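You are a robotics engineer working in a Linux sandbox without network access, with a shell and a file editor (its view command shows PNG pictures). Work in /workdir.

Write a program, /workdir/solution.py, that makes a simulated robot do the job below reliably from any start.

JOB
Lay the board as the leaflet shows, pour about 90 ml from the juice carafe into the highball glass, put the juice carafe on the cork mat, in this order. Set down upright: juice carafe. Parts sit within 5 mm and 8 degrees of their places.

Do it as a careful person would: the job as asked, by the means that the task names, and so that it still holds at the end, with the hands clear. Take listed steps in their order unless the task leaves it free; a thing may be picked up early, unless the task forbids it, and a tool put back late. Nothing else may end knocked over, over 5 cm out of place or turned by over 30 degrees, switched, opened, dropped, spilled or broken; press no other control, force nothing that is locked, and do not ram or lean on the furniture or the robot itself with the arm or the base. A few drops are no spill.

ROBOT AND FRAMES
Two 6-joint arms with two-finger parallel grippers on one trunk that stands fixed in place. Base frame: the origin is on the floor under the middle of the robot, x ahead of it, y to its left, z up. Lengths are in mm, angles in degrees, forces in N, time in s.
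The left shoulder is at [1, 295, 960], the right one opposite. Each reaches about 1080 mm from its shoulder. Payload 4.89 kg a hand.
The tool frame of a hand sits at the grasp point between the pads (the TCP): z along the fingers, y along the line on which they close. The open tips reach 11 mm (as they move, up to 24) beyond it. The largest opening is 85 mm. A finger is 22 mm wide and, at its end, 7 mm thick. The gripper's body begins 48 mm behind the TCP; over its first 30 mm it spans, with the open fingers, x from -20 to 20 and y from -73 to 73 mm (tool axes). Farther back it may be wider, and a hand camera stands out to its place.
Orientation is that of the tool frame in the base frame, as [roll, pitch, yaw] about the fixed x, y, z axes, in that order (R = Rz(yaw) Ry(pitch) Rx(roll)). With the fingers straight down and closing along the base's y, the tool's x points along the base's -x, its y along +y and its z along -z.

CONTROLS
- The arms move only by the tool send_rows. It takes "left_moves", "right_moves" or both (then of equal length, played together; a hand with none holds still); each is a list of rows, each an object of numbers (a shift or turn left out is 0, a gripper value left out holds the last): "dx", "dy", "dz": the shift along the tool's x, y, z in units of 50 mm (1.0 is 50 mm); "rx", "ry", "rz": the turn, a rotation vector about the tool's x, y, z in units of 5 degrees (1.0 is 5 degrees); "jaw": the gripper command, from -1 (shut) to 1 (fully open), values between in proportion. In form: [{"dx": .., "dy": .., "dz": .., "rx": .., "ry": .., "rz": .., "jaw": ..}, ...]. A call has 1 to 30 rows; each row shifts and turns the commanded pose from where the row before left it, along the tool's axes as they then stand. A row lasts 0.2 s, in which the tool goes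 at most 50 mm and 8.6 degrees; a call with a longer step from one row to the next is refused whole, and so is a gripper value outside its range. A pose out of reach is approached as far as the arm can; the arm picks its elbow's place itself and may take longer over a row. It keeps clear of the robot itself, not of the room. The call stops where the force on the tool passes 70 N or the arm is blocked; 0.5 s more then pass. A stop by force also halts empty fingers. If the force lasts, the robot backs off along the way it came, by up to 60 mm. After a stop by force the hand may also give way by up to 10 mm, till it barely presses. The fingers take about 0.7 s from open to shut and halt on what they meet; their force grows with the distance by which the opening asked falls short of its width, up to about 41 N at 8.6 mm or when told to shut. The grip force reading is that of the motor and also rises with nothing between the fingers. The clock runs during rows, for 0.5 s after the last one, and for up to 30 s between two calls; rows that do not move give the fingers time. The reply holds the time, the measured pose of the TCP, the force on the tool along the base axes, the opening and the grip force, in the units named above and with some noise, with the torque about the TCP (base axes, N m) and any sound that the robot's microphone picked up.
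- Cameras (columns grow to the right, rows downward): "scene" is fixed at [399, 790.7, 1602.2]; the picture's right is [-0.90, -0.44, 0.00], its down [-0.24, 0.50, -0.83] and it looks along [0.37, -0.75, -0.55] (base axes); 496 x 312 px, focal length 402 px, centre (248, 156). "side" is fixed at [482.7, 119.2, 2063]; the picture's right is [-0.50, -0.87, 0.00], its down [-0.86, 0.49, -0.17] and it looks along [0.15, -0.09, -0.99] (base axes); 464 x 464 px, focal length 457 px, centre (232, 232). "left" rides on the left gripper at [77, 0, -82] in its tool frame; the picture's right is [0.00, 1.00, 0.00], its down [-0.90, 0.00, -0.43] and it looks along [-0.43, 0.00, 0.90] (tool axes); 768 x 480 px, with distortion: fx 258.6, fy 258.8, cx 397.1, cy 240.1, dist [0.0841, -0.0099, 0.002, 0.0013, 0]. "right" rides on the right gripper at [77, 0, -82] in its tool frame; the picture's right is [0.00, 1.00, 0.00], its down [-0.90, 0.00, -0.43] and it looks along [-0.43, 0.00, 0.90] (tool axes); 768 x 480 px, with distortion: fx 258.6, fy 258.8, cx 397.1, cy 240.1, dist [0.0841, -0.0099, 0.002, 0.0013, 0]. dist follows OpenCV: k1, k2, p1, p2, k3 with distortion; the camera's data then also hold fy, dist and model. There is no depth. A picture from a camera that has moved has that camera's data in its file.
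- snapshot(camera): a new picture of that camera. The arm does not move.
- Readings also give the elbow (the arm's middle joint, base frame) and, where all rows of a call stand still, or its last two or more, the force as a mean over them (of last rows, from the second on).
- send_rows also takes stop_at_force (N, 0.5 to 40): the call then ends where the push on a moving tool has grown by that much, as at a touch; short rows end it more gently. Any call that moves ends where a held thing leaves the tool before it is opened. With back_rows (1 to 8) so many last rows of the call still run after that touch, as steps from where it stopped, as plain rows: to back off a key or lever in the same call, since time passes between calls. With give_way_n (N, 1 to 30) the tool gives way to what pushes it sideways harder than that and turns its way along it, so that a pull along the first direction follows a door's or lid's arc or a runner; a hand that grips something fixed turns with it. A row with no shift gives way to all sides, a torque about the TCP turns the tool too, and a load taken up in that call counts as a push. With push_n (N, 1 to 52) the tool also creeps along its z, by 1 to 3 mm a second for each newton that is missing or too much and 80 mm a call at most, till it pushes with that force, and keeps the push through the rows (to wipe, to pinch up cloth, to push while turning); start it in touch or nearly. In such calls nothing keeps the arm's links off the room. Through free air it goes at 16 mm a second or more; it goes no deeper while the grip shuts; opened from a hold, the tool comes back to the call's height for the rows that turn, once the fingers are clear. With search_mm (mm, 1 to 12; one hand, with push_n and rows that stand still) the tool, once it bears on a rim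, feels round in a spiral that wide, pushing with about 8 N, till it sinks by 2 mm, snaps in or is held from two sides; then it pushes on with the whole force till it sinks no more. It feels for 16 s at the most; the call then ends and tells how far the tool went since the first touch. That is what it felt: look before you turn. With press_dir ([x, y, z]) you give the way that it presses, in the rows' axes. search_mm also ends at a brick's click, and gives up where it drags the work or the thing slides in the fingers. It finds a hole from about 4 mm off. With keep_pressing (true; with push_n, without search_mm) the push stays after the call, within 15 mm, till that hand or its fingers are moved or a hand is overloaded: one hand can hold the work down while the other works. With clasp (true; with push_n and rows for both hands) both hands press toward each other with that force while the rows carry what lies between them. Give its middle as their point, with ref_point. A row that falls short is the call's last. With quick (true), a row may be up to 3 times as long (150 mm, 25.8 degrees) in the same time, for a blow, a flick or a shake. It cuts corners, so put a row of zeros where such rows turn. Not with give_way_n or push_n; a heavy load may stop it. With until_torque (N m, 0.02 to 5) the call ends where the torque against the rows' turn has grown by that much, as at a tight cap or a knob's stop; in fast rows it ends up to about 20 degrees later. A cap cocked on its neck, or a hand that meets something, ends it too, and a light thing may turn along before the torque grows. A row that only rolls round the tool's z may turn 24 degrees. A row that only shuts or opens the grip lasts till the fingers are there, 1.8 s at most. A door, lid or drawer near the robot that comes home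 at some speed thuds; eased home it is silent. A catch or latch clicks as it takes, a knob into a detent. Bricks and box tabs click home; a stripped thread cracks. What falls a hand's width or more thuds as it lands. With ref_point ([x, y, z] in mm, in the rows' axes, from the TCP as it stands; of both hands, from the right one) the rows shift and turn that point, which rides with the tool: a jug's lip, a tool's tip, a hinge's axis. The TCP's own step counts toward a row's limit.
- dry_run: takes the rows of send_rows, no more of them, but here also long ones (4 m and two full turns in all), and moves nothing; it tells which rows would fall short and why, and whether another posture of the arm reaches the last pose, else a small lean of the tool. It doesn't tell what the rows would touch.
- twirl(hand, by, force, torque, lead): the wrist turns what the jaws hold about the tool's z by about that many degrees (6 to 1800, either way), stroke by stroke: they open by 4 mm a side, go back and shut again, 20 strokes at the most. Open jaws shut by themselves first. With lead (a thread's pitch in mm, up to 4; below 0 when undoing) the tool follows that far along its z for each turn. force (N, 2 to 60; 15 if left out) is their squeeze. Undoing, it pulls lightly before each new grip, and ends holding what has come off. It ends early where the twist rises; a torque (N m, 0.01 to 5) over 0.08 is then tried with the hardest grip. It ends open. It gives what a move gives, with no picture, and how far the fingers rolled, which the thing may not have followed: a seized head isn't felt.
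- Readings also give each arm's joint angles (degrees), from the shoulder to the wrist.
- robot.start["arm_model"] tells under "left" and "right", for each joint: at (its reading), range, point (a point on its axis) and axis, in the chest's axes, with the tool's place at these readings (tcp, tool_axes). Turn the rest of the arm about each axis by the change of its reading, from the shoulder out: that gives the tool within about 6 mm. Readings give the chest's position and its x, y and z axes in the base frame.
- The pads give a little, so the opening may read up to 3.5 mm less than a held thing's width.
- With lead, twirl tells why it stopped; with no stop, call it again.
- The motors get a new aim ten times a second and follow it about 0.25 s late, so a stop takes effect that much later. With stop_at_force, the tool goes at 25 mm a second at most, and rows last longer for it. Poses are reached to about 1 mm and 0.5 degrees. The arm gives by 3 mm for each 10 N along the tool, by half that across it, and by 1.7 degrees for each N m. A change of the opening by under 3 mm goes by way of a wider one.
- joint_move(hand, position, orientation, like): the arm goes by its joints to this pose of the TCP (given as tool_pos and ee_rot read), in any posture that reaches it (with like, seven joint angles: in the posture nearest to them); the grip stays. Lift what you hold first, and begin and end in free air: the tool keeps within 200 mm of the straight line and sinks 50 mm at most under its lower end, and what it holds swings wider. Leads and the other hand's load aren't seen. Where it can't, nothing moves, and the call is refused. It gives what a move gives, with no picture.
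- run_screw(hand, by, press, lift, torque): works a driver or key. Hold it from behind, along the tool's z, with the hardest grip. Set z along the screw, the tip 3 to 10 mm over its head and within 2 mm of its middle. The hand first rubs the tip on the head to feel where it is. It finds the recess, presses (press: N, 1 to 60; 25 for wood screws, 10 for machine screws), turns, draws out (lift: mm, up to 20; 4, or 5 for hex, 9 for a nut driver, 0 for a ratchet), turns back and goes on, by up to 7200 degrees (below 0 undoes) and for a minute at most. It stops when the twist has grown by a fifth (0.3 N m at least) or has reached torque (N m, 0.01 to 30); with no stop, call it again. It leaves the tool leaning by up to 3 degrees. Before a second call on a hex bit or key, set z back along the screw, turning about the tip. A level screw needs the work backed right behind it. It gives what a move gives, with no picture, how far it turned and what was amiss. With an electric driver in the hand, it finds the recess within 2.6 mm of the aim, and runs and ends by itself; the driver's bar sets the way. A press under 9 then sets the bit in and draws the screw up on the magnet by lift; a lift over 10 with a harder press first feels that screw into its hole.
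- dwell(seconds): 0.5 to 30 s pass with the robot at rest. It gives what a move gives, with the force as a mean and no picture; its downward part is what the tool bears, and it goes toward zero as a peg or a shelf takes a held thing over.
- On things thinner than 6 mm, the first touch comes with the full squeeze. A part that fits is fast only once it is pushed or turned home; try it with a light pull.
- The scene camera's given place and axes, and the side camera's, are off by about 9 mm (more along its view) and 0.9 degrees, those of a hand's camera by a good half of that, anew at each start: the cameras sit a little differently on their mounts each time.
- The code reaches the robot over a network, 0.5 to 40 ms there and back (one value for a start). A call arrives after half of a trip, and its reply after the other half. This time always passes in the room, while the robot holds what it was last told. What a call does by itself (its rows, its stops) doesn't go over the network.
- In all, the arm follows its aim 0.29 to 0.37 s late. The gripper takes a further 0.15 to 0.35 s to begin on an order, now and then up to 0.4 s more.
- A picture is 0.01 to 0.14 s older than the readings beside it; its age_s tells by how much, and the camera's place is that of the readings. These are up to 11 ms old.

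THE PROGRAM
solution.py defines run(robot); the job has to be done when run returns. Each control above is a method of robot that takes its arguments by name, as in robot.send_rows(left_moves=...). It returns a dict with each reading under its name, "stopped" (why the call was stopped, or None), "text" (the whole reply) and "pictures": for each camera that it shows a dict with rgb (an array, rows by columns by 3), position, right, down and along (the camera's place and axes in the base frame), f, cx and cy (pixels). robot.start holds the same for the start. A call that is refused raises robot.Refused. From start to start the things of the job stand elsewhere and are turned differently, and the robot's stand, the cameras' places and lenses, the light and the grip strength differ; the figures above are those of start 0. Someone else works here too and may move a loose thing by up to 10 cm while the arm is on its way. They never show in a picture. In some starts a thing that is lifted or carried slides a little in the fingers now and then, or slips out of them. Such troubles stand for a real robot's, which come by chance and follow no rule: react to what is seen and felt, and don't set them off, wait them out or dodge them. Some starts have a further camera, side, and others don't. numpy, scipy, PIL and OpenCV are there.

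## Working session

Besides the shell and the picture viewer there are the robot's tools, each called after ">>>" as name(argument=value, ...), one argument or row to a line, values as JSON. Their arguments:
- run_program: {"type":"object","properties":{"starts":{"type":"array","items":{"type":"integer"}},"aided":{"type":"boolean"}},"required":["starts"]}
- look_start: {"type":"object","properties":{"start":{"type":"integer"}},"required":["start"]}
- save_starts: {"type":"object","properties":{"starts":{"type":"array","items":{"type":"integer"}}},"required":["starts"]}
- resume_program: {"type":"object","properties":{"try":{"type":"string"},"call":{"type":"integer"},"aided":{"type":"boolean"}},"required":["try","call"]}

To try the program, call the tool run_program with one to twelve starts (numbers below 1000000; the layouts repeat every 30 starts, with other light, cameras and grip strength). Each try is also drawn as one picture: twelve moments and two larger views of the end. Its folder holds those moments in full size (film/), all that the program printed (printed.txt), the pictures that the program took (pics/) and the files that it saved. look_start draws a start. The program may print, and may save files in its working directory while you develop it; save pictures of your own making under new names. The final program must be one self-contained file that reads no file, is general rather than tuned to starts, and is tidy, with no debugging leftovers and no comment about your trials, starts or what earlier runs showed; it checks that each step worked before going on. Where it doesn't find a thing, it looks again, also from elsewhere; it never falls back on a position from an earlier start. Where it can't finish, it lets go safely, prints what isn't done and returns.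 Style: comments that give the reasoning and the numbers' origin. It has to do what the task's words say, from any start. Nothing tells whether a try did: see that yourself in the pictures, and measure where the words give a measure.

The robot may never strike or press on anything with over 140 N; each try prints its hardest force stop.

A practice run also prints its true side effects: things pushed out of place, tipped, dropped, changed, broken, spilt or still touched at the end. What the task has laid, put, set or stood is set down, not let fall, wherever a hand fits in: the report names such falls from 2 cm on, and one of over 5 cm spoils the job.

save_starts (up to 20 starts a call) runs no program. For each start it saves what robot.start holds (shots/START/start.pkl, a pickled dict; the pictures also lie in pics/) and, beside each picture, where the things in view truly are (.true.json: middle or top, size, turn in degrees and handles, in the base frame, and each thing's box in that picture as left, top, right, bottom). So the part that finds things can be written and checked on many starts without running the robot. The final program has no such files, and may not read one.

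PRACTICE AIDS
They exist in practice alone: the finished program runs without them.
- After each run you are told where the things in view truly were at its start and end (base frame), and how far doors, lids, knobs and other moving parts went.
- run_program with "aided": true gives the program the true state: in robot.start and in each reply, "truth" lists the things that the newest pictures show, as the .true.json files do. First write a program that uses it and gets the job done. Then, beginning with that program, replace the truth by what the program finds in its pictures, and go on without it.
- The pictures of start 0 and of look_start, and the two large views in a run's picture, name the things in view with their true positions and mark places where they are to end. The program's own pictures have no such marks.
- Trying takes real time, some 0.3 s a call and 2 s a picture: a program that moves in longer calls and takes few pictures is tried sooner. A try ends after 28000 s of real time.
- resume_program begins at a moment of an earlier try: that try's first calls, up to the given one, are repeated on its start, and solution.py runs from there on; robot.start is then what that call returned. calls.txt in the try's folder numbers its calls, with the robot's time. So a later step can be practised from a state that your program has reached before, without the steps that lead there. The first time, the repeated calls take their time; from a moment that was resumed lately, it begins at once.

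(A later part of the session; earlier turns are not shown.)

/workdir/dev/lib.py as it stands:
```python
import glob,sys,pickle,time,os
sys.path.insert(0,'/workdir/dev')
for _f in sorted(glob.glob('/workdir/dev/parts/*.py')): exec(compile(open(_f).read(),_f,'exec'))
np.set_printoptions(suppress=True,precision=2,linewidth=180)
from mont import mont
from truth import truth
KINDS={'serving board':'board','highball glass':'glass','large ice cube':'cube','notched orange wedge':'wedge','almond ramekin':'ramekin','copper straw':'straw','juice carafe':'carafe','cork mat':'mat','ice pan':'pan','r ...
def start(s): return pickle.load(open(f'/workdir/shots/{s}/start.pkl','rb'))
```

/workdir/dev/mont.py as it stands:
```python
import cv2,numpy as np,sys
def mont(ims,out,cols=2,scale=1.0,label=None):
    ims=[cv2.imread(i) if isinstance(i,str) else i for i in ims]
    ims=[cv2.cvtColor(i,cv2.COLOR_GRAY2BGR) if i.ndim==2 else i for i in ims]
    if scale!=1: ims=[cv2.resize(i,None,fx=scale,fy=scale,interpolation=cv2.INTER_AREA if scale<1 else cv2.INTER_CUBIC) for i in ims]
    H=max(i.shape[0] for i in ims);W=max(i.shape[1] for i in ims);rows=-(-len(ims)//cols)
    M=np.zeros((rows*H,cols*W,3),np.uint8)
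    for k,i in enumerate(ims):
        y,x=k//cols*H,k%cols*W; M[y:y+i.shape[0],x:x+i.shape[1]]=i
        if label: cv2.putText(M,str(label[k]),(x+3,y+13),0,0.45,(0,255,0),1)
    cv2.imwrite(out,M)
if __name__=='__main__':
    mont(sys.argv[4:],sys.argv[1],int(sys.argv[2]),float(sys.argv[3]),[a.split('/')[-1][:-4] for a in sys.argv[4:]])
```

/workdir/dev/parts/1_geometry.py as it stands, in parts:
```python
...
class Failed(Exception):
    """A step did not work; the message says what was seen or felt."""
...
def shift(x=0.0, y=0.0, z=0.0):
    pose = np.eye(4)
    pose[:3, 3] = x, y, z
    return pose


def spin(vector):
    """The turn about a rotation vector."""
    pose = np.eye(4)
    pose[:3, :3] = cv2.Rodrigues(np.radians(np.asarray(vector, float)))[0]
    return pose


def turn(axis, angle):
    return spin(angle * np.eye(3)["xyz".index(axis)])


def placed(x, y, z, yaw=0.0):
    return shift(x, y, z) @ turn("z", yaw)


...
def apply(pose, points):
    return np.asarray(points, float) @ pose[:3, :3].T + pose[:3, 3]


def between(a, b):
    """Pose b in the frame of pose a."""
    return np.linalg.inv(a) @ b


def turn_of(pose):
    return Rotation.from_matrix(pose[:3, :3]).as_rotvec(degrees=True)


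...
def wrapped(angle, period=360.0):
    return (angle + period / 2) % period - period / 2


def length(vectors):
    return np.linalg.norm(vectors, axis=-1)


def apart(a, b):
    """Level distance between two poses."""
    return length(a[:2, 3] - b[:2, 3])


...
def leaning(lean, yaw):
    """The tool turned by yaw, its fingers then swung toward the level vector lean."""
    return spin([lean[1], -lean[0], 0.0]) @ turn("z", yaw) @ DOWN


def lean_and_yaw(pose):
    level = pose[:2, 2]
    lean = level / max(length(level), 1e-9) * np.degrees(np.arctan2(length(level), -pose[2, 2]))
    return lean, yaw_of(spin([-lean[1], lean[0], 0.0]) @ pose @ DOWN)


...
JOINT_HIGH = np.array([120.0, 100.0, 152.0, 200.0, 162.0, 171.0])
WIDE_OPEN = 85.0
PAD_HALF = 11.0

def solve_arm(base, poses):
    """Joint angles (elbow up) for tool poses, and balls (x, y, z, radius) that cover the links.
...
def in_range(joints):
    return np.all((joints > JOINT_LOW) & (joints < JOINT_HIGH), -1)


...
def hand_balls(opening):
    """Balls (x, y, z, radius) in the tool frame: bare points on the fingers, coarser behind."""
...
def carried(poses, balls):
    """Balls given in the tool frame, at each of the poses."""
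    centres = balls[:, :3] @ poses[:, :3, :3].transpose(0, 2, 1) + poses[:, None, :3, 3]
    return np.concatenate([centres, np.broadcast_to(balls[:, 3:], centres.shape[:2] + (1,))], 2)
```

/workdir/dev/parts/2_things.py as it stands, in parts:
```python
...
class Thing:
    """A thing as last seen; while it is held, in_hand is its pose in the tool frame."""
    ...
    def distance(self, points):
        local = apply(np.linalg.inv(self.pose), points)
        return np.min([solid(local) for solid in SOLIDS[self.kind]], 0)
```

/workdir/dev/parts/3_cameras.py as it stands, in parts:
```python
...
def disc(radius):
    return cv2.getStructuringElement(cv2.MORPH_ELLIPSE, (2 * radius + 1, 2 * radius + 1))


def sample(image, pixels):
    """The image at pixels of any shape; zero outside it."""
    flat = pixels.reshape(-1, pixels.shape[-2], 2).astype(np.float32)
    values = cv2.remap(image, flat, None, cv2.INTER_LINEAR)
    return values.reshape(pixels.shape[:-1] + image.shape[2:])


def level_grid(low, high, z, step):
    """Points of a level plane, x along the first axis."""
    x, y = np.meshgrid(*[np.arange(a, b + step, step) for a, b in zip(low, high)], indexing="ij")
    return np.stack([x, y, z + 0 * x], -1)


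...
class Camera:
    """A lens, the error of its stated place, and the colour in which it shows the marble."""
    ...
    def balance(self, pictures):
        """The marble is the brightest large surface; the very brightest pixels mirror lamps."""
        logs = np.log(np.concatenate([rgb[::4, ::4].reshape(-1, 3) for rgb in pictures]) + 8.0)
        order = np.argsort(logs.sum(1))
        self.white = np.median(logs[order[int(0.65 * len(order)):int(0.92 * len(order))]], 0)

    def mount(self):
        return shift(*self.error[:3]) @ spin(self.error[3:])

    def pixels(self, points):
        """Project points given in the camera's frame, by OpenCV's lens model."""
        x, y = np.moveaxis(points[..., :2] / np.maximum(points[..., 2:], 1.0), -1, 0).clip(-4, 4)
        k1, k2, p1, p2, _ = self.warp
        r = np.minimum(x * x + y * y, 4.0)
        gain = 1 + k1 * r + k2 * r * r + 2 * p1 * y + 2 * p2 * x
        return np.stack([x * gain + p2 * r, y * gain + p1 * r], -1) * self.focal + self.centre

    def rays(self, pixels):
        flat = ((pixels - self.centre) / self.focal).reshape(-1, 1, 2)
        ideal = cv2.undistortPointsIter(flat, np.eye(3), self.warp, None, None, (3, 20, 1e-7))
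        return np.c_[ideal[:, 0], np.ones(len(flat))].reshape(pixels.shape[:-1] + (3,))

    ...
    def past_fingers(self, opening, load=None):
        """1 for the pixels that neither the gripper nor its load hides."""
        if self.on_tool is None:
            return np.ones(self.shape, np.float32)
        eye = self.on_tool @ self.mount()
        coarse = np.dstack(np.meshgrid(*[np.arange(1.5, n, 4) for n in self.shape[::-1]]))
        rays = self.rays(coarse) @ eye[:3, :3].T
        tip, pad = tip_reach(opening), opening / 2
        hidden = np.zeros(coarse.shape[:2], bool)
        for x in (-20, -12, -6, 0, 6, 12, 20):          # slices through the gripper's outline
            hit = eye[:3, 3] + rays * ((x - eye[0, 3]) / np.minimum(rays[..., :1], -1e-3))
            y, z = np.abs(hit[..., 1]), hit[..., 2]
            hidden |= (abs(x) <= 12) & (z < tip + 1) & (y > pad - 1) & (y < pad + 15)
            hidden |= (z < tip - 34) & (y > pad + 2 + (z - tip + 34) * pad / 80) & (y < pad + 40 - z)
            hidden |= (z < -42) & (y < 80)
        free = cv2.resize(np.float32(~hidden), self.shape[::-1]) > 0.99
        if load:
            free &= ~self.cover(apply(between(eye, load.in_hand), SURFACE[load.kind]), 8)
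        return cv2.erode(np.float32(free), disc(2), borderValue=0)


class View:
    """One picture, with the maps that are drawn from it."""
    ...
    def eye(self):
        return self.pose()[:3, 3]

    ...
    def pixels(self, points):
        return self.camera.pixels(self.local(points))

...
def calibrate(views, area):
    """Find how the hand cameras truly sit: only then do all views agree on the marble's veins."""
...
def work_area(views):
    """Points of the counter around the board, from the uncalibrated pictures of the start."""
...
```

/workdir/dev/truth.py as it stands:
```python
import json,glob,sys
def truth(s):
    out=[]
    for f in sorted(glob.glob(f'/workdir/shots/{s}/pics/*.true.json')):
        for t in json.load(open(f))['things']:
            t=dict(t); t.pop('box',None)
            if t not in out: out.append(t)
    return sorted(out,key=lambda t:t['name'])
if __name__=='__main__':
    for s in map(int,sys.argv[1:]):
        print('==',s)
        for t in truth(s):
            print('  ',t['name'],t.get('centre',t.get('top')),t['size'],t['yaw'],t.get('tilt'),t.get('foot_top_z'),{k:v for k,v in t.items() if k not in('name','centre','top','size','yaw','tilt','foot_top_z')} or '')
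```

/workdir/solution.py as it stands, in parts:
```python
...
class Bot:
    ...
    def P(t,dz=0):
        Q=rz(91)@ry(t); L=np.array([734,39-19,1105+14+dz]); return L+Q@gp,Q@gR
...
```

```bash
cd /workdir; python3 - <<'E'
exec(open('/workdir/dev/lib.py').read())
def tool(d,h):
    T=shift(*d[h+'_tool_pos']); T[:3,:3]=Rotation.from_euler('xyz',d[h+'_ee_rot'],degrees=True).as_matrix(); return T
y,z=np.meshgrid(np.arange(-70,70,.25),np.arange(40,-10,-.25)); P=np.stack([11+0*y,y,z],-1)
out=[];off=[]
for s in range(30):
    d=start(s); row=[]
    for h in HANDS:
        c=Camera(d['pictures'][h],tool(d,h)); N=c.on_tool.copy(); off.append(N[:3,3].copy()); N[:3,3]=77,0,-82
        im=sample(d['pictures'][h]['rgb'],c.pixels(apply(np.linalg.inv(N),P)))
        out.append(im[:,:,::-1].copy()); out[-1][116]=(0,255,0); out[-1][:,[110,450]]=(0,255,0)
mont(out[:40],'v/b.png',4,.55)
off=np.array(off); print(off[::2].mean(0),off[::2].std(0),off[1::2].mean(0),off[1::2].std(0))
E
```

```text
[ 77.41  -0.15 -81.2 ] [1.01 1.04 0.14] [ 77.15  -0.1  -80.75] [0.5  0.48 0.17]
```

View /workdir/v/b.png

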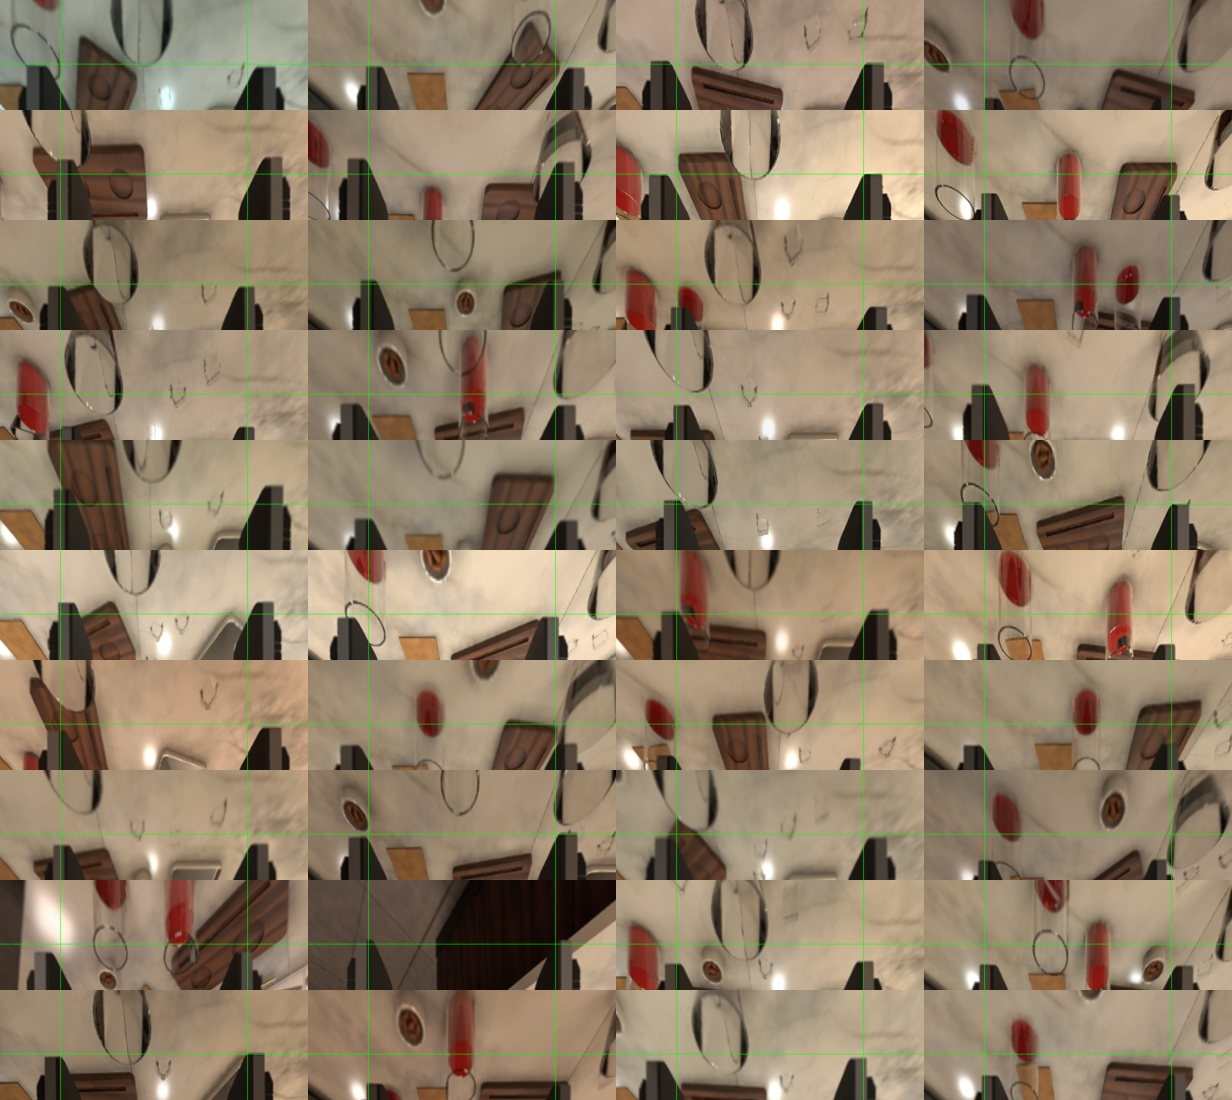

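```bash
cd /workdir; python3 - <<'E'
p='dev/parts/3_cameras.py'
s=open(p).read()
a=s.index("        for x in (-20, -12"); b=s.index("        free = cv2.resize")
s=s[:a]+'''        for x in (-12, -6, 0, 6, 12):       # slices through finger, linkage and body
            hit = eye[:3, 3] + rays * ((x - eye[0, 3]) / np.minimum(rays[..., :1], -1e-3))
            out, back = np.abs(hit[..., 1]) - pad, tip - hit[..., 2]
            hidden |= (back > 3) & (out > -1) & (out < 14)
            hidden |= ((back > 37) & (out > (40 - back) * pad / 45)
                       & (out < 33 + (back - 43) * max(32 - pad, 0) / 38))
            hidden |= (back > tip + 46) & (out < 20)
'''+s[b:]
open(p,'w').write(s)
E
cat > dev/parts/5_motion.py <<'E'


# ---------------------------------------------------------------- moving

QUICK, STEADY, GENTLE = (46.0, 8.0), (26.0, 7.0), (12.0, 3.0)      # mm and degrees to a row
STILL = {"dx": 0.0}


def blend(a, b, parts, upright=False, swing=None):
    """Poses at these parts of the way from a to b, turning about the vertical by swing.

    With upright the tool's lean turns along, so that what it holds is never tipped."""
    (lean_a, yaw_a), (lean_b, yaw_b) = lean_and_yaw(a), lean_and_yaw(b)
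    swing = wrapped(yaw_b - yaw_a) if swing is None else swing
    along = 1j * np.radians(swing) * upright
    poses = []
    for part in parts:
        lean = ((1 - part) * complex(*lean_a) * np.exp(part * along)
                + part * complex(*lean_b) * np.exp((part - 1) * along))
        poses.append(shift(*(1 - part) * a[:3, 3] + part * b[:3, 3])
                     @ leaning((lean.real, lean.imag), yaw_a + part * swing))
    return poses


def steps_between(a, b, pace):
    way = between(a, b)
    return max(length(way[:3, 3]) / pace[0], length(turn_of(way)) / pace[1])


def eased(a, b, pace, upright=False):
    """One pose a row from a to b, starting and ending slowly."""
    steps = steps_between(a, b, pace)
    count = int(np.ceil(steps + min(steps, 2.0)))
    speed = np.minimum(np.minimum(np.arange(count), np.arange(count)[::-1]) + 1, 3)
    return blend(a, b, np.cumsum(speed) / max(speed.sum(), 1), upright)


class Arms:
    """Moves the hands, and keeps the latest readings and the poses last commanded."""

    def __init__(self, robot):
        self.robot, self.read = robot, robot.start
        self.aim = {hand: self.pose(hand) for hand in HANDS}
        self.base = {hand: np.add(robot.start["chest position"],
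                                  robot.start["arm_model"][hand]["point"][0]) for hand in HANDS}

    def pose(self, hand):
        pose = shift(*self.read[hand + "_tool_pos"])
        pose[:3, :3] = Rotation.from_euler("xyz", self.read[hand + "_ee_rot"], True).as_matrix()
        return pose

    def opening(self, hand):
        return self.read[hand + "_width"]

    def send(self, hand, rows, **options):
        self.read = self.robot.send_rows(**{hand + "_moves": rows}, **options)
        if self.read["stopped"]:
            self.aim[hand] = self.pose(hand)
        return self.read["stopped"]

    def follow(self, hand, poses, **options):
        """Go through the poses, one a row. Returns why the arm stopped early, if it did."""
        rows = []
        for pose in poses:
            # A step that is too long for a row is split.
            count = max(int(np.ceil(steps_between(self.aim[hand], pose, (49.5, 8.5)))), 1)
            for part in blend(self.aim[hand], pose, np.arange(1, count + 1) / count):
                step = between(self.aim[hand], part)
                rows.append(dict(zip(("dx", "dy", "dz", "rx", "ry", "rz"),
                                     np.r_[step[:3, 3] / 50, turn_of(step) / 5].tolist())))
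                self.aim[hand] = part
        for first in range(0, len(rows), 30):
            if self.send(hand, rows[first:first + 30], **options):
                return self.read["stopped"]
        if steps_between(self.pose(hand), self.aim[hand], (8.0, 4.0)) > 1:
            self.aim[hand] = self.pose(hand)
            return "it fell short"
        return None

    def move(self, hand, stations, pace=QUICK, upright=False):
        """Go straight from one station to the next."""
        legs = [eased(a, b, pace, upright) for a, b in zip([self.aim[hand], *stations], stations)]
        while legs:
            poses = legs.pop(0)
            while legs and len(poses) + len(legs[0]) <= 30:     # a call ends at a station
                poses += legs.pop(0)
            why = self.follow(hand, poses)
            if why:
                raise Failed(f"the {hand} arm stopped on its way: {why}")

    def rest(self, hand, rows=2):
        self.send(hand, [STILL] * rows)

    def jaws(self, hand, opening):
        self.send(hand, [{"jaw": float(2 * opening / WIDE_OPEN - 1)}])
        return self.opening(hand)


class Room:
    """What stands where, and how the arms get past it."""

    def __init__(self, arms):
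        self.arms, self.things = arms, []
        self.held = dict.fromkeys(HANDS)

    def balls(self, hand, poses, opening, load=None):
        on_tool = hand_balls(round(opening))
        if load:
            points = apply(load.in_hand, SURFACE[load.kind])
            on_tool = np.vstack([on_tool, np.c_[points, np.zeros(len(points))]])
        return np.concatenate([carried(poses, on_tool), solve_arm(self.arms.base[hand], poses)[1]], 1)

    def crowding(self, hand, poses, opening, load=None, near=(), things=None):
        """How tight each pose is: 0 in the open, infinite out of reach or in contact.

        The fingers and the load may touch the things named in near, and the counter."""
        poses = np.reshape(poses, (-1, 4, 4))
        joints = solve_arm(self.arms.base[hand], poses)[0]
        slack = np.minimum(joints - JOINT_LOW, JOINT_HIGH - joints)
        cost = np.where(slack.min(1) > 0, 0.5 * (np.maximum(1 - slack / 18, 0) ** 2).sum(1), np.inf)
        reached = np.flatnonzero(slack.min(1) > 0)
        balls = self.balls(hand, poses[reached], opening, load)
        centres, radii = balls[..., :3], balls[..., 3]
        bulky = radii > 0

        def penalty(gaps, wished):
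            tight = np.maximum(1 - gaps / wished, 0).max(1, initial=0)
            return np.where(gaps.min(1, initial=np.inf) > 1.5, 2 * tight ** 2, np.inf)

        cost[reached] += penalty(np.where(bulky, centres[..., 2] - radii - COUNTER, np.inf), 14.0)
        for thing in self.things if things is None else things:
            if thing.in_hand is None:
                surface = thing.surface()
                close = np.all((centres > surface.min(0) - 85) & (centres < surface.max(0) + 85), -1)
                close &= bulky | (thing not in near)
                gaps = np.full(close.shape, np.inf)
                gaps[close] = thing.distance(centres[close]) - radii[close]
                cost[reached] += penalty(gaps, 10.0 if thing in near else 12.0 + radii / 4)
        return cost

    def clear_of_other_arm(self, hand, poses, margin=25.0):
        other = HANDS[hand == "left"]
        theirs = self.balls(other, self.arms.aim[other][None], WIDE_OPEN)[0]
        theirs = theirs[theirs[:, 3] > 0]
        ours = self.balls(hand, np.reshape(poses, (-1, 4, 4)), WIDE_OPEN)
        ours = ours[:, ours[0, :, 3] > 0, None]
        gaps = length(ours[..., :3] - theirs[:, :3]) - ours[..., 3] - theirs[:, 3]
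        return gaps.min((1, 2)) > margin

    def route(self, hand, start, goal, opening, load=None, things=None, alone=False):
        """Stations of the shortest way that keeps its distance, or None.

        A way may rise, draw back toward the shoulder, step aside, or turn the long way round.
        An open vessel stays upright, and rather goes round things than over them."""
        upright = bool(load) and load.kind in ROUND
        swing = wrapped(lean_and_yaw(goal)[1] - lean_and_yaw(start)[1])
        across = np.cross(UP, goal[:3, 3] - start[:3, 3]) / max(apart(start, goal), 1.0)

        def drawn_up(pose, rise, back):
            inward = (self.arms.base[hand] - pose[:3, 3])[:2]
            top = pose[2, 3] if rise is None else max(start[2, 3], goal[2, 3]) + rise
            return shift(*back * inward / length(inward), top - pose[2, 3]) @ pose

        def detour(rise, back, aside, extra_turn):
            climb = 0.0 if rise is None else 0.05 + rise / (150.0 if upright else 500.0)
            return climb + back / 600.0 + abs(aside) / 500.0 + 0.2 * extra_turn

        best, least = None, np.inf
        for way in sorted(product((None, 0, 40, 90, 150), (0, 110), (0, -70, 70, -150, 150), (0, 1)),
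                          key=lambda way: detour(*way)):
            if detour(*way) >= least:
                break
            rise, back, aside, extra_turn = way
            stations = [start, drawn_up(start, rise, back), drawn_up(goal, rise, back), goal]
            if aside or extra_turn:
                long_way = swing - 360 * extra_turn * np.sign(swing)
                middle = blend(*stations[1:3], [0.5], upright, long_way)[0]
                stations.insert(2, shift(*aside * across) @ middle)
            if not in_range(solve_arm(self.arms.base[hand], np.array(stations[1:]))[0]).all():
                continue
            poses = np.array([pose for a, b in zip(stations, stations[1:])
                              for pose in eased(a, b, (20.0, 9.0), upright)[1:]] + [goal])
            joints = solve_arm(self.arms.base[hand], poses)[0]
            if in_range(joints).all() and (alone or self.clear_of_other_arm(hand, poses).all()):
                cost = detour(*way) + self.crowding(hand, poses, opening, load, (), things).sum()
                if cost < least:
                    best, least = stations[1:], cost
        return best

    def go(self, hand, goal):
        arms, load = self.arms, self.held[hand]
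        stations = self.route(hand, arms.aim[hand], goal, arms.opening(hand), load)
        if stations is None:
            raise Failed(f"the {hand} arm finds no free way")
        upright = bool(load) and load.kind in ROUND
        arms.move(hand, stations, STEADY if load else QUICK, upright)

    def park(self, hand):
        """Take the hand back before its own shoulder, high over the counter's edge."""
        base = self.arms.base[hand]
        goal = shift(base[0] + 300, base[1] * 1.2, COUNTER + 330) @ DOWN
        if steps_between(self.arms.aim[hand], goal, QUICK) > 0.5:
            self.go(hand, goal)
E
cat > dev/parts/6_eyes.py <<'E'


# ---------------------------------------------------------------- looking

# Yaw of the tool, its lean away from the camera's side, and its height over the counter. Turns,
# leans and heights must all differ to pin down a camera; the lowest clears the carafe by 75 mm.
SURVEY = ((0, 12, 300), (80, -10, 260), (160, 0, 235), (-70, 15, 280), (0, 25, 235))


class Eyes:
    """Takes the pictures and keeps the room's things up to date."""

    def __init__(self, room):
        self.room, self.arms = room, room.arms
        pictures = self.arms.read["pictures"]
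        self.cameras = {name: Camera(picture, self.arms.pose(name) if name in HANDS else None)
                        for name, picture in pictures.items()}
        self.area = work_area([View(self.cameras[name], pictures[name]) for name in pictures])

    def snap(self, hand):
        """A picture from the hand, once it has come to rest."""
        self.arms.rest(hand)
        picture = self.arms.robot.snapshot(camera=hand)["pictures"][hand]
        return View(self.cameras[hand], picture, self.arms.opening(hand))

    def sight(self, hand, poses, points):
        """How well each point would show from each pose of the hand: 0 if not, 1 from 300 mm."""
        camera = self.cameras[hand]
        eyes = poses @ camera.on_tool @ camera.mount()
        away = points - eyes[:, None, :3, 3]
        free = camera.past_fingers(self.arms.opening(hand), self.room.held[hand])
        shown = sample(cv2.erode(free, disc(12)), camera.pixels(away @ eyes[:, :3, :3]))
        return shown * np.minimum(300 * -away[..., 2] / length(away) ** 2, 1.0) ** 2

    def sweep(self, area, turned=0.0):
        """Pictures that together show all of the area several times."""
        views, unseen = [], np.ones(len(area))
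        spots = level_grid(area.min(0)[:2] - 100, area.max(0)[:2] + 100, COUNTER, 50.0).reshape(-1, 3)
        for hand, other in (HANDS, HANDS[::-1]):
            self.room.park(other)
            # Each arm sees to its own side, and stays short of the leaflet's top edge.
            ours, theirs = [length(area - self.arms.base[h]) for h in (hand, other)]
            share = np.clip(0.7 + (theirs - ours) / 300, 0.1, 1.0)
            near = spots[(length(spots - self.arms.base[hand]) < 760) & (spots[:, 0] > 250)]
            for yaw, lean, height in SURVEY:
                attitude = turn("z", turned + yaw * (1 if hand == "left" else -1)) @ leaning((lean, 0), 0)
                poses = np.array([shift(*spot + height * UP) @ attitude for spot in near])
                poses = poses[(self.room.crowding(hand, poses, WIDE_OPEN) < 0.2)
                              & self.room.clear_of_other_arm(hand, poses, 80.0)]
                if len(poses):
                    sights = self.sight(hand, poses, area)
                    best = (sights @ (unseen * share)).argmax()
                    unseen *= 1 - 0.8 * sights[best]
                    self.room.go(hand, poses[best])
                    views.append(self.snap(hand))
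        return views
E
cat > dev/logtail.py <<'E'


# ======== development only: log of pictures, readings and truth
import pickle as _pickle, time as _time, traceback as _tb
class _Spy:
    def __init__(s, robot):
        s._r = robot; s.start = robot.start; s.Refused = robot.Refused; s.log = []; s.last = robot.start; s.n = 0
        s._keep('start', {}, robot.start)
    def _keep(s, name, kw, r):
        e = {k: v for k, v in r.items() if k not in ('pictures', 'text')}
        e['call'] = name; e['n'] = s.n; e['cpu'] = _time.process_time(); s.n += 1
        e['kw'] = {k: (len(v) if k.endswith('moves') else v) for k, v in kw.items()}
        e['where'] = [f.name for f in _tb.extract_stack()[:-2] if 'solution' in f.filename or f.filename.startswith('<')]
        e['pictures'] = {c: dict(p, rgb=cv2.imencode('.png', p['rgb'])[1]) for c, p in (r.get('pictures') or {}).items()}
        s.log.append(e); s.last = r
    def __getattr__(s, name):
        def call(**kw):
            r = getattr(s._r, name)(**kw); s._keep(name, kw, r); return r
        return call
_run = run
def run(robot):
    global SPY
    SPY = spy = _Spy(robot); t = _time.time()
    try: _run(spy)
    finally:
        _pickle.dump(spy.log, open('log.pkl', 'wb'))
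        print('real %.0f cpu %.0f sim %.0f calls %d' % (_time.time() - t, _time.process_time(), [e['time'] for e in spy.log if 'time' in e][-1], spy.n))
E
cat > dev/t_survey.py <<'E'

def run(robot):
    arms = Arms(robot); room = Room(arms); eyes = Eyes(room)
    views = eyes.sweep(eyes.area)
    robot.snapshot(camera="scene")
E
cat dev/parts/*.py dev/t_survey.py dev/logtail.py > solution.py
cat > dev/fake.py <<'E'
# kinematic stand-in for dry testing of the planner
class FakeRobot:
    class Refused(Exception): pass
    def __init__(s,n):
        s.start=start(n); s.r={k:v for k,v in s.start.items()}; s.P={}; s.rows=0; s.calls=0
        for h in HANDS:
            T=shift(*s.r[h+'_tool_pos']); T[:3,:3]=Rotation.from_euler('xyz',s.r[h+'_ee_rot'],degrees=True).as_matrix(); s.P[h]=T
    def send_rows(s,**kw):
        s.calls+=1
        for h in HANDS:
            rows=kw.get(h+'_moves',[]); assert len(rows)<=30
            for r in rows:
                d=50*np.array([r.get(k,0) for k in('dx','dy','dz')]); w=5*np.array([r.get(k,0) for k in('rx','ry','rz')])
                assert length(d)<=50 and length(w)<=8.6,(d,w)
                s.P[h]=s.P[h]@shift(*d)@spin(w); s.rows+=1
                if 'jaw' in r: s.r[h+'_width']=(r['jaw']+1)*42.5
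            s.r[h+'_tool_pos']=s.P[h][:3,3]; s.r[h+'_ee_rot']=Rotation.from_matrix(s.P[h][:3,:3]).as_euler('xyz',True)
        s.r['time']=s.rows*.2+s.calls*.5
        return dict(s.r)
    def snapshot(s,camera):
        print('snap',camera,s.P[camera][:3,3],lean_and_yaw(s.P[camera]),s.r['time']); return {'pictures':s.start['pictures']}
E
python3 - <<'E'
exec(open('/workdir/dev/lib.py').read()); exec(open('dev/fake.py').read())
for s in (0,16,22):
    t=time.time(); r=FakeRobot(s); eyes=Eyes(Room(Arms(r))); eyes.sweep(eyes.area); print(time.time()-t)
E
```

```text
snap left [ 500.  220. 1245.] (array([12.,  0.]), np.float64(-7.75419516343895e-15)) 5.9
snap left [ 800.  270. 1205.] (array([-1.74, -9.85]), np.float64(79.99999999999999)) 10.3
snap left [ 800.  270. 1180.] (array([0., 0.]), np.float64(159.99999999999997)) 14.700000000000001
snap left [ 650.  470. 1225.] (array([  5.13, -14.1 ]), np.float64(-69.99999999999997)) 23.8
snap left [ 450.  120. 1180.] (array([25.,  0.]), np.float64(9.690387822031265e-15)) 27.8
snap right [ 700. -280. 1245.] (array([12., -0.]), np.float64(-6.279223433630804e-15)) 34.5
snap right [ 800. -280. 1205.] (array([-1.74,  9.85]), np.float64(-80.0)) 38.900000000000006
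snap right [ 500. -330. 1180.] (array([ 0., -0.]), np.float64(-160.0)) 43.300000000000004
snap right [ 800. -430. 1225.] (array([ 5.13, 14.1 ]), np.float64(69.99999999999991)) 52.400000000000006
snap right [ 800. -280. 1180.] (array([25., -0.]), np.float64(4.113795936556037e-15)) 56.400000000000006
1.3148088455200195
snap left [ 540.  530. 1245.] (array([12.,  0.]), np.float64(6.279223433630802e-15)) 5.9
snap left [ 740.  380. 1205.] (array([-1.74, -9.85]), np.float64(80.0)) 10.3
snap left [ 340.  730. 1180.] (array([0., 0.]), np.float64(160.0)) 14.9
snap left [ 540.  930. 1225.] (array([  5.13, -14.1 ]), np.float64(-69.99999999999994)) 24.0
snap left [ 790.  630. 1180.] (array([25.,  0.]), np.float64(1.487270987444142e-14)) 28.0
snap right [ 690.  -20. 1245.] (array([12., -0.]), np.float64(-6.2792234336308085e-15)) 35.7
snap right [ 690.  -20. 1205.] (array([-1.74,  9.85]), np.float64(-80.0)) 40.1
snap right [ 540.  130. 1180.] (array([-0., -0.]), np.float64(-160.00000000000003)) 50.400000000000006
snap right [ 590.   80. 1225.] (array([ 5.13, 14.1 ]), np.float64(69.99999999999999)) 56.0
snap right [ 690.  -20. 1180.] (array([25., -0.]), np.float64(-2.7793121478350123e-14)) 60.0
1.3637864589691162
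snap left [ 700.  120. 1245.] (array([12.,  0.]), np.float64(6.279223433630805e-15)) 5.9
snap left [ 750.  170. 1205.] (array([-1.74, -9.85]), np.float64(80.0)) 10.3
snap left [ 550.  270. 1180.] (array([0., 0.]), np.float64(160.0)) 14.700000000000001
snap left [ 750.  170. 1225.] (array([  5.13, -14.1 ]), np.float64(-69.99999999999993)) 23.8
snap left [ 450.  120. 1180.] (array([25.,  0.]), np.float64(-4.113795936556036e-15)) 27.8
snap right [ 500. -430. 1245.] (array([12.,  0.]), np.float64(-7.754195163438943e-15)) 33.5
snap right [ 800. -430. 1205.] (array([-1.74,  9.85]), np.float64(-80.0)) 37.900000000000006
snap right [ 800. -580. 1180.] (array([0., 0.]), np.float64(-160.00000000000003)) 42.300000000000004
snap right [ 800. -280. 1225.] (array([ 5.13, 14.1 ]), np.float64(69.99999999999996)) 51.400000000000006
snap right [ 450. -330. 1180.] (array([25.,  0.]), np.float64(-3.2796220345141213e-14)) 55.400000000000006
1.3305366039276123
```

```bash
cd /workdir; python3 - <<'E'
p='dev/parts/6_eyes.py'
s=open(p).read()
s=s.replace('''        self.area = work_area([View(self.cameras[name], pictures[name]) for name in pictures])
''','''        area = work_area([View(self.cameras[name], pictures[name]) for name in pictures])
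        self.area = area[np.min([length(area - base) for base in self.arms.base.values()], 0) < REACH]
''')
open(p,'w').write(s)
p='dev/parts/1_geometry.py'
s=open(p).read()
s=s.replace('''WIDE_OPEN = 85.0
''','''REACH = 1040.0                   # on the counter, from the first joint's axis
WIDE_OPEN = 85.0
''')
open(p,'w').write(s)
E
cat dev/parts/*.py dev/t_survey.py dev/logtail.py > solution.py
```

```text
(no output)
```

>>> run_program(
  starts=[30,31,32,33],
  aided=true,
)

```text
start 30: the program ran to its end; ended at 61 s after 35 calls; force stops 0; side effects: none; picture: runs/011_start30/film.png
truly, at the start (base frame, mm): serving board middle [723.0, -27.0, 956.0], turned 149.0 degrees; highball glass middle [522.0, -51.0, 1017.0], turned 94.0 degrees; large ice cube middle [687.0, 155.0, 959.0], turned -164.0 degrees; large ice cube middle [1006.0, 347.0, 959.0], turned 108.0 degrees; large ice cube middle [643.0, 320.0, 959.0], turned 91.0 degrees; large ice cube middle [761.0, 176.0, 959.0], turned 111.0 degrees; notched orange wedge middle [848.0, 139.0, 983.0], turned -93.0 degrees; almond ramekin middle [540.0, -216.0, 962.0], turned -157.0 degrees; copper straw middle [908.0, -49.0, 965.0], turned -89.0 degrees; juice carafe middle [840.0, -203.0, 1018.0], turned 65.0 degrees; cork mat top [720.0, -260.0, 950.0], turned -90.0 degrees; rocks glass middle [510.0, 110.0, 1002.0], turned -79.0 degrees
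truly, at the end (base frame, mm): serving board middle [723.0, -27.0, 956.0], turned 149.0 degrees; highball glass middle [522.0, -51.0, 1017.0], turned 94.0 degrees; large ice cube middle [687.0, 155.0, 959.0], turned -164.0 degrees; large ice cube middle [1006.0, 347.0, 959.0], turned 108.0 degrees; large ice cube middle [643.0, 320.0, 959.0], turned 91.0 degrees; large ice cube middle [761.0, 176.0, 959.0], turned 111.0 degrees; notched orange wedge middle [848.0, 139.0, 983.0], turned -93.0 degrees; almond ramekin middle [540.0, -216.0, 962.0], turned -157.0 degrees; copper straw middle [908.0, -49.0, 965.0], turned -89.0 degrees; juice carafe middle [840.0, -203.0, 1018.0], turned 65.0 degrees; cork mat top [720.0, -260.0, 950.0], turned -90.0 degrees; rocks glass middle [510.0, 110.0, 1002.0], turned -79.0 degrees; cork mat middle [720.0, -260.0, 948.0], turned -90.0 degrees
real 39 cpu 2 sim 61 calls 36

start 31: the program ran to its end; ended at 61 s after 35 calls; force stops 0; side effects: none; picture: runs/011_start31/film.png
truly, at the start (base frame, mm): serving board middle [713.0, 92.0, 956.0], turned -101.0 degrees; highball glass middle [542.0, -187.0, 1017.0], turned 90.0 degrees; large ice cube middle [982.0, 288.0, 959.0], turned -131.0 degrees; large ice cube middle [561.0, 357.0, 959.0], turned -172.0 degrees; large ice cube middle [737.0, 261.0, 959.0], turned 86.0 degrees; large ice cube middle [570.0, 270.0, 959.0], turned 127.0 degrees; notched orange wedge middle [851.0, 170.0, 983.0], turned -102.0 degrees; almond ramekin middle [589.0, -398.0, 962.0], turned 164.0 degrees; copper straw middle [865.0, -31.0, 965.0], turned -85.0 degrees; juice carafe middle [741.0, -95.0, 1018.0], turned -41.0 degrees; cork mat top [720.0, -260.0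, 950.0], turned -90.0 degrees; rocks glass middle [510.0, 110.0, 1002.0], turned -79.0 degrees
truly, at the end (base frame, mm): serving board middle [713.0, 92.0, 956.0], turned -101.0 degrees; highball glass middle [542.0, -187.0, 1017.0], turned 90.0 degrees; large ice cube middle [982.0, 288.0, 959.0], turned -131.0 degrees; large ice cube middle [561.0, 357.0, 959.0], turned -172.0 degrees; large ice cube middle [737.0, 261.0, 959.0], turned 86.0 degrees; large ice cube middle [570.0, 270.0, 959.0], turned 127.0 degrees; notched orange wedge middle [851.0, 170.0, 983.0], turned -102.0 degrees; almond ramekin middle [589.0, -398.0, 962.0], turned 164.0 degrees; copper straw middle [865.0, -31.0, 965.0], turned -85.0 degrees; juice carafe middle [741.0, -95.0, 1018.0], turned -41.0 degrees; cork mat top [720.0, -260.0, 950.0], turned -90.0 degrees; rocks glass middle [510.0, 110.0, 1002.0], turned -79.0 degrees; cork mat middle [720.0, -260.0, 948.0], turned -90.0 degrees
real 40 cpu 2 sim 61 calls 36

start 32: the program ran to its end; ended at 60 s after 35 calls; force stops 0; side effects: none; picture: runs/011_start32/film.png
truly, at the start (base frame, mm): serving board middle [663.0, -40.0, 956.0], turned 91.0 degrees; highball glass middle [532.0, -517.0, 1017.0], turned 52.0 degrees; large ice cube middle [767.0, 64.0, 959.0], turned 153.0 degrees; large ice cube middle [970.0, 142.0, 959.0], turned -63.0 degrees; large ice cube middle [955.0, 259.0, 959.0], turned -68.0 degrees; large ice cube middle [761.0, 208.0, 963.0], turned 114.0 degrees; notched orange wedge middle [841.0, 92.0, 951.0], turned 1.0 degrees; almond ramekin middle [808.0, -46.0, 962.0], turned -128.0 degrees; copper straw middle [803.0, -211.0, 965.0], turned -53.0 degrees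; juice carafe middle [634.0, -296.0, 1018.0], turned -176.0 degrees; cork mat top [720.0, -410.0, 950.0], turned -90.0 degrees; rocks glass middle [510.0, -40.0, 1002.0], turned -79.0 degrees
truly, at the end (base frame, mm): serving board middle [663.0, -40.0, 956.0], turned 91.0 degrees; highball glass middle [532.0, -517.0, 1017.0], turned 52.0 degrees; large ice cube middle [767.0, 64.0, 959.0], turned 153.0 degrees; large ice cube middle [970.0, 142.0, 959.0], turned -63.0 degrees; large ice cube middle [955.0, 259.0, 959.0], turned -68.0 degrees; large ice cube middle [761.0, 208.0, 963.0], turned 114.0 degrees; notched orange wedge middle [841.0, 92.0, 951.0], turned 1.0 degrees; almond ramekin middle [808.0, -46.0, 962.0], turned -128.0 degrees; copper straw middle [803.0, -211.0, 965.0], turned -53.0 degrees; juice carafe middle [634.0, -296.0, 1018.0], turned -176.0 degrees; cork mat top [720.0, -410.0, 950.0], turned -90.0 degrees; rocks glass middle [510.0, -40.0, 1002.0], turned -79.0 degrees; cork mat middle [720.0, -410.0, 948.0], turned -90.0 degrees; straw rest middle [803.0, -211.0, 955.0], turned -53.0 degrees
real 38 cpu 2 sim 60 calls 36

start 33: the program ran to its end; ended at 62 s after 35 calls; force stops 0; side effects: none; picture: runs/011_start33/film.png
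truly, at the start (base frame, mm): serving board middle [714.0, 6.0, 956.0], turned -179.0 degrees; highball glass middle [555.0, -392.0, 1017.0], turned 35.0 degrees; large ice cube middle [967.0, 211.0, 959.0], turned 144.0 degrees; large ice cube middle [748.0, 241.0, 959.0], turned 55.0 degrees; large ice cube middle [740.0, 164.0, 959.0], turned 100.0 degrees; large ice cube middle [655.0, 401.0, 959.0], turned 64.0 degrees; notched orange wedge middle [832.0, 139.0, 983.0], turned -104.0 degrees; almond ramekin middle [888.0, -229.0, 962.0], turned 123.0 degrees; copper straw middle [890.0, 10.0, 965.0], turned -81.0 degrees; juice carafe middle [607.0, -177.0, 1018.0], turned 150.0 degrees; cork mat top [720.0, -260.0, 950.0], turned -90.0 degrees; rocks glass middle [510.0, 110.0, 1002.0], turned -79.0 degrees
truly, at the end (base frame, mm): serving board middle [714.0, 6.0, 956.0], turned -179.0 degrees; highball glass middle [555.0, -392.0, 1017.0], turned 35.0 degrees; large ice cube middle [967.0, 211.0, 959.0], turned 144.0 degrees; large ice cube middle [748.0, 241.0, 959.0], turned 55.0 degrees; large ice cube middle [740.0, 164.0, 959.0], turned 100.0 degrees; large ice cube middle [655.0, 401.0, 959.0], turned 64.0 degrees; notched orange wedge middle [832.0, 139.0, 983.0], turned -104.0 degrees; almond ramekin middle [888.0, -229.0, 962.0], turned 123.0 degrees; copper straw middle [890.0, 10.0, 965.0], turned -81.0 degrees; juice carafe middle [607.0, -177.0, 1018.0], turned 150.0 degrees; cork mat top [720.0, -260.0, 950.0], turned -90.0 degrees; cork mat middle [720.0, -260.0, 948.0], turned -90.0 degrees; drink leaflet middle [1059.0, -49.0, 1078.0], turned -90.0 degrees; straw rest middle [890.0, 10.0, 955.0], turned -81.0 degrees
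real 39 cpu 2 sim 62 calls 36
```

```bash
cd /workdir; du -sh runs/*; df -h . | tail -1
```

```text
12M	runs/003_start0
1.4M	runs/004_start16
21M	runs/005_start0
44M	runs/006_start2
27M	runs/007_start23
39M	runs/008_start18
21M	runs/009_start18
37M	runs/010_start18
17M	runs/011_start30
17M	runs/011_start31
17M	runs/011_start32
17M	runs/011_start33
/dev/vda        252G  1.8G   80G   3% /
```

```bash
cd /workdir; cat >> dev/lib.py <<'E'
def tool_of(d,h):
    T=shift(*d[h+'_tool_pos']); T[:3,:3]=Rotation.from_euler('xyz',d[h+'_ee_rot'],degrees=True).as_matrix(); return T
def true_pose(t):
    k=KINDS.get(t['name']); c=np.array(t.get('centre',t.get('top')),float); yaw=t['yaw']
    if k=='mat': return placed(c[0],c[1],945,yaw)
    if k=='straw': return placed(*c,yaw)
    if k=='wedge': return placed(*c,yaw)@turn('x',-69 if t['tilt']>50 else 0)@shift(z=-15.5)
    if k=='leaflet': return placed(c[0],c[1],945,yaw+90)@shift(-96.5)
    if k=='carafe': yaw-=90
    return placed(c[0],c[1],t['foot_top_z'][0],yaw)
def true_things(T): return [Thing(KINDS[t['name']],true_pose(t)) for t in T if t['name'] in KINDS and not (t['name']=='cork mat' and 'top' not in t)]
def rundir(s,run=None): return sorted(glob.glob('/workdir/runs/%s_start%d'%('*' if run is None else '%03d'%run,s)))[-1]
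def readlog(d):
    L=pickle.load(open(d+'/log.pkl','rb'))
    return L
def dec(p): return dict(p,rgb=cv2.imdecode(p['rgb'],1))
class Log:
    def __init__(s,d,cal=True):
        s.dir=d; s.L=L=readlog(d); st=L[0]
        s.cams={n:Camera(dec(p),tool_of(st,n) if n in HANDS else None) for n,p in st['pictures'].items()}
        s.first=[View(s.cams[n],dec(p)) for n,p in st['pictures'].items()]
        a=work_area(s.first); s.area=a[np.minimum(length(a-[60,420,960]),length(a-[60,-420,960]))<REACH]
        s.views=[]; last=st; s.things=[]
        for e in L[1:]:
            if e['call']!='snapshot': last=e if 'left_width' in e else last; continue
            n,p=list(e['pictures'].items())[0]
            v=View(s.cams[n],dec(p),last.get(n+'_width',85.)); s.views.append(v); META[v]=dict(name=n,read=last,truth=e.get('truth',[]),where=e['where'],n=e['n'],note=e.get('note'))
        s.survey=[]
        for v in s.views:
            if 'sweep' not in META[v]['where']: break
            s.survey.append(v)
        for T in [st.get('truth',[])]+[META[v]['truth'] for v in s.survey]:
            for t in true_things(T):
                if not any(o.kind==t.kind and apart(o.pose,t.pose)<10 for o in s.things): s.things.append(t)
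        for h in HANDS:
            s.cams[h].balance([v.rgb for v in s.survey if v.camera is s.cams[h]])
        if cal:
            f=d+'/cal.pkl'
            if not os.path.exists(f):
                r=calibrate(s.survey,s.area); pickle.dump(({h:s.cams[h].error for h in HANDS},r),open(f,'wb'))
            m,s.res=pickle.load(open(f,'rb'))
            for h in HANDS: s.cams[h].error=m[h]
import weakref
META=weakref.WeakKeyDictionary()
def bgr(v): return v.rgb[:,:,::-1].copy()
E
python3 - <<'E'
exec(open('/workdir/dev/lib.py').read())
for s in (30,31,32,33):
    t=time.time(); g=Log(rundir(s)); print(s,g.res,[g.cams[h].error for h in HANDS],time.time()-t)
    if s==30:
        for v in g.survey:
            c=Camera(dict(rgb=v.rgb,f=1,cx=0,cy=0)); print(c.white-v.camera.white,end=' ')
        ims=[]
        for v in g.survey:
            im=bgr(v); im[v.free<.5,0]//=2; ims.append(im)
        mont(ims,'v/a.png',3,.66)
E
```

```text
30 0.19073691545046928 [array([-0.79,  5.18,  1.73, -0.1 , -0.62,  0.06]), array([ 0.24,  1.02,  5.41,  0.17, -0.04,  0.34])] 5.740154504776001
[0.03 0.02 0.03] [0.05 0.06 0.07] [0.05 0.04 0.04] [0. 0. 0.] [-0.13 -0.13 -0.12] [0.07 0.08 0.08] [-0.03 -0.03 -0.03] [-0.02 -0.02 -0.02] [0.01 0.02 0.01] [-0.05 -0.05 -0.05] 31 0.17961328846486846 [array([-2.32, -1.19, -1.82,  0.7 , -0.26, -0.08]), array([-0.83, -3.41,  8.28,  0.31,  0.23,  0.13])] 5.832172155380249
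32 0.17264754082872996 [array([ 1.44, -5.61,  0.25, -0.23, -0.28,  0.16]), array([-3.84,  1.98, -1.16, -0.27,  0.09,  0.17])] 6.333156108856201
33 0.15805280373388958 [array([ 0.02,  1.88, -2.07,  0.26,  0.37, -0.43]), array([ -1.49,   3.88, -10.41,   0.28,  -0.1 ,   0.39])] 5.031348705291748
```

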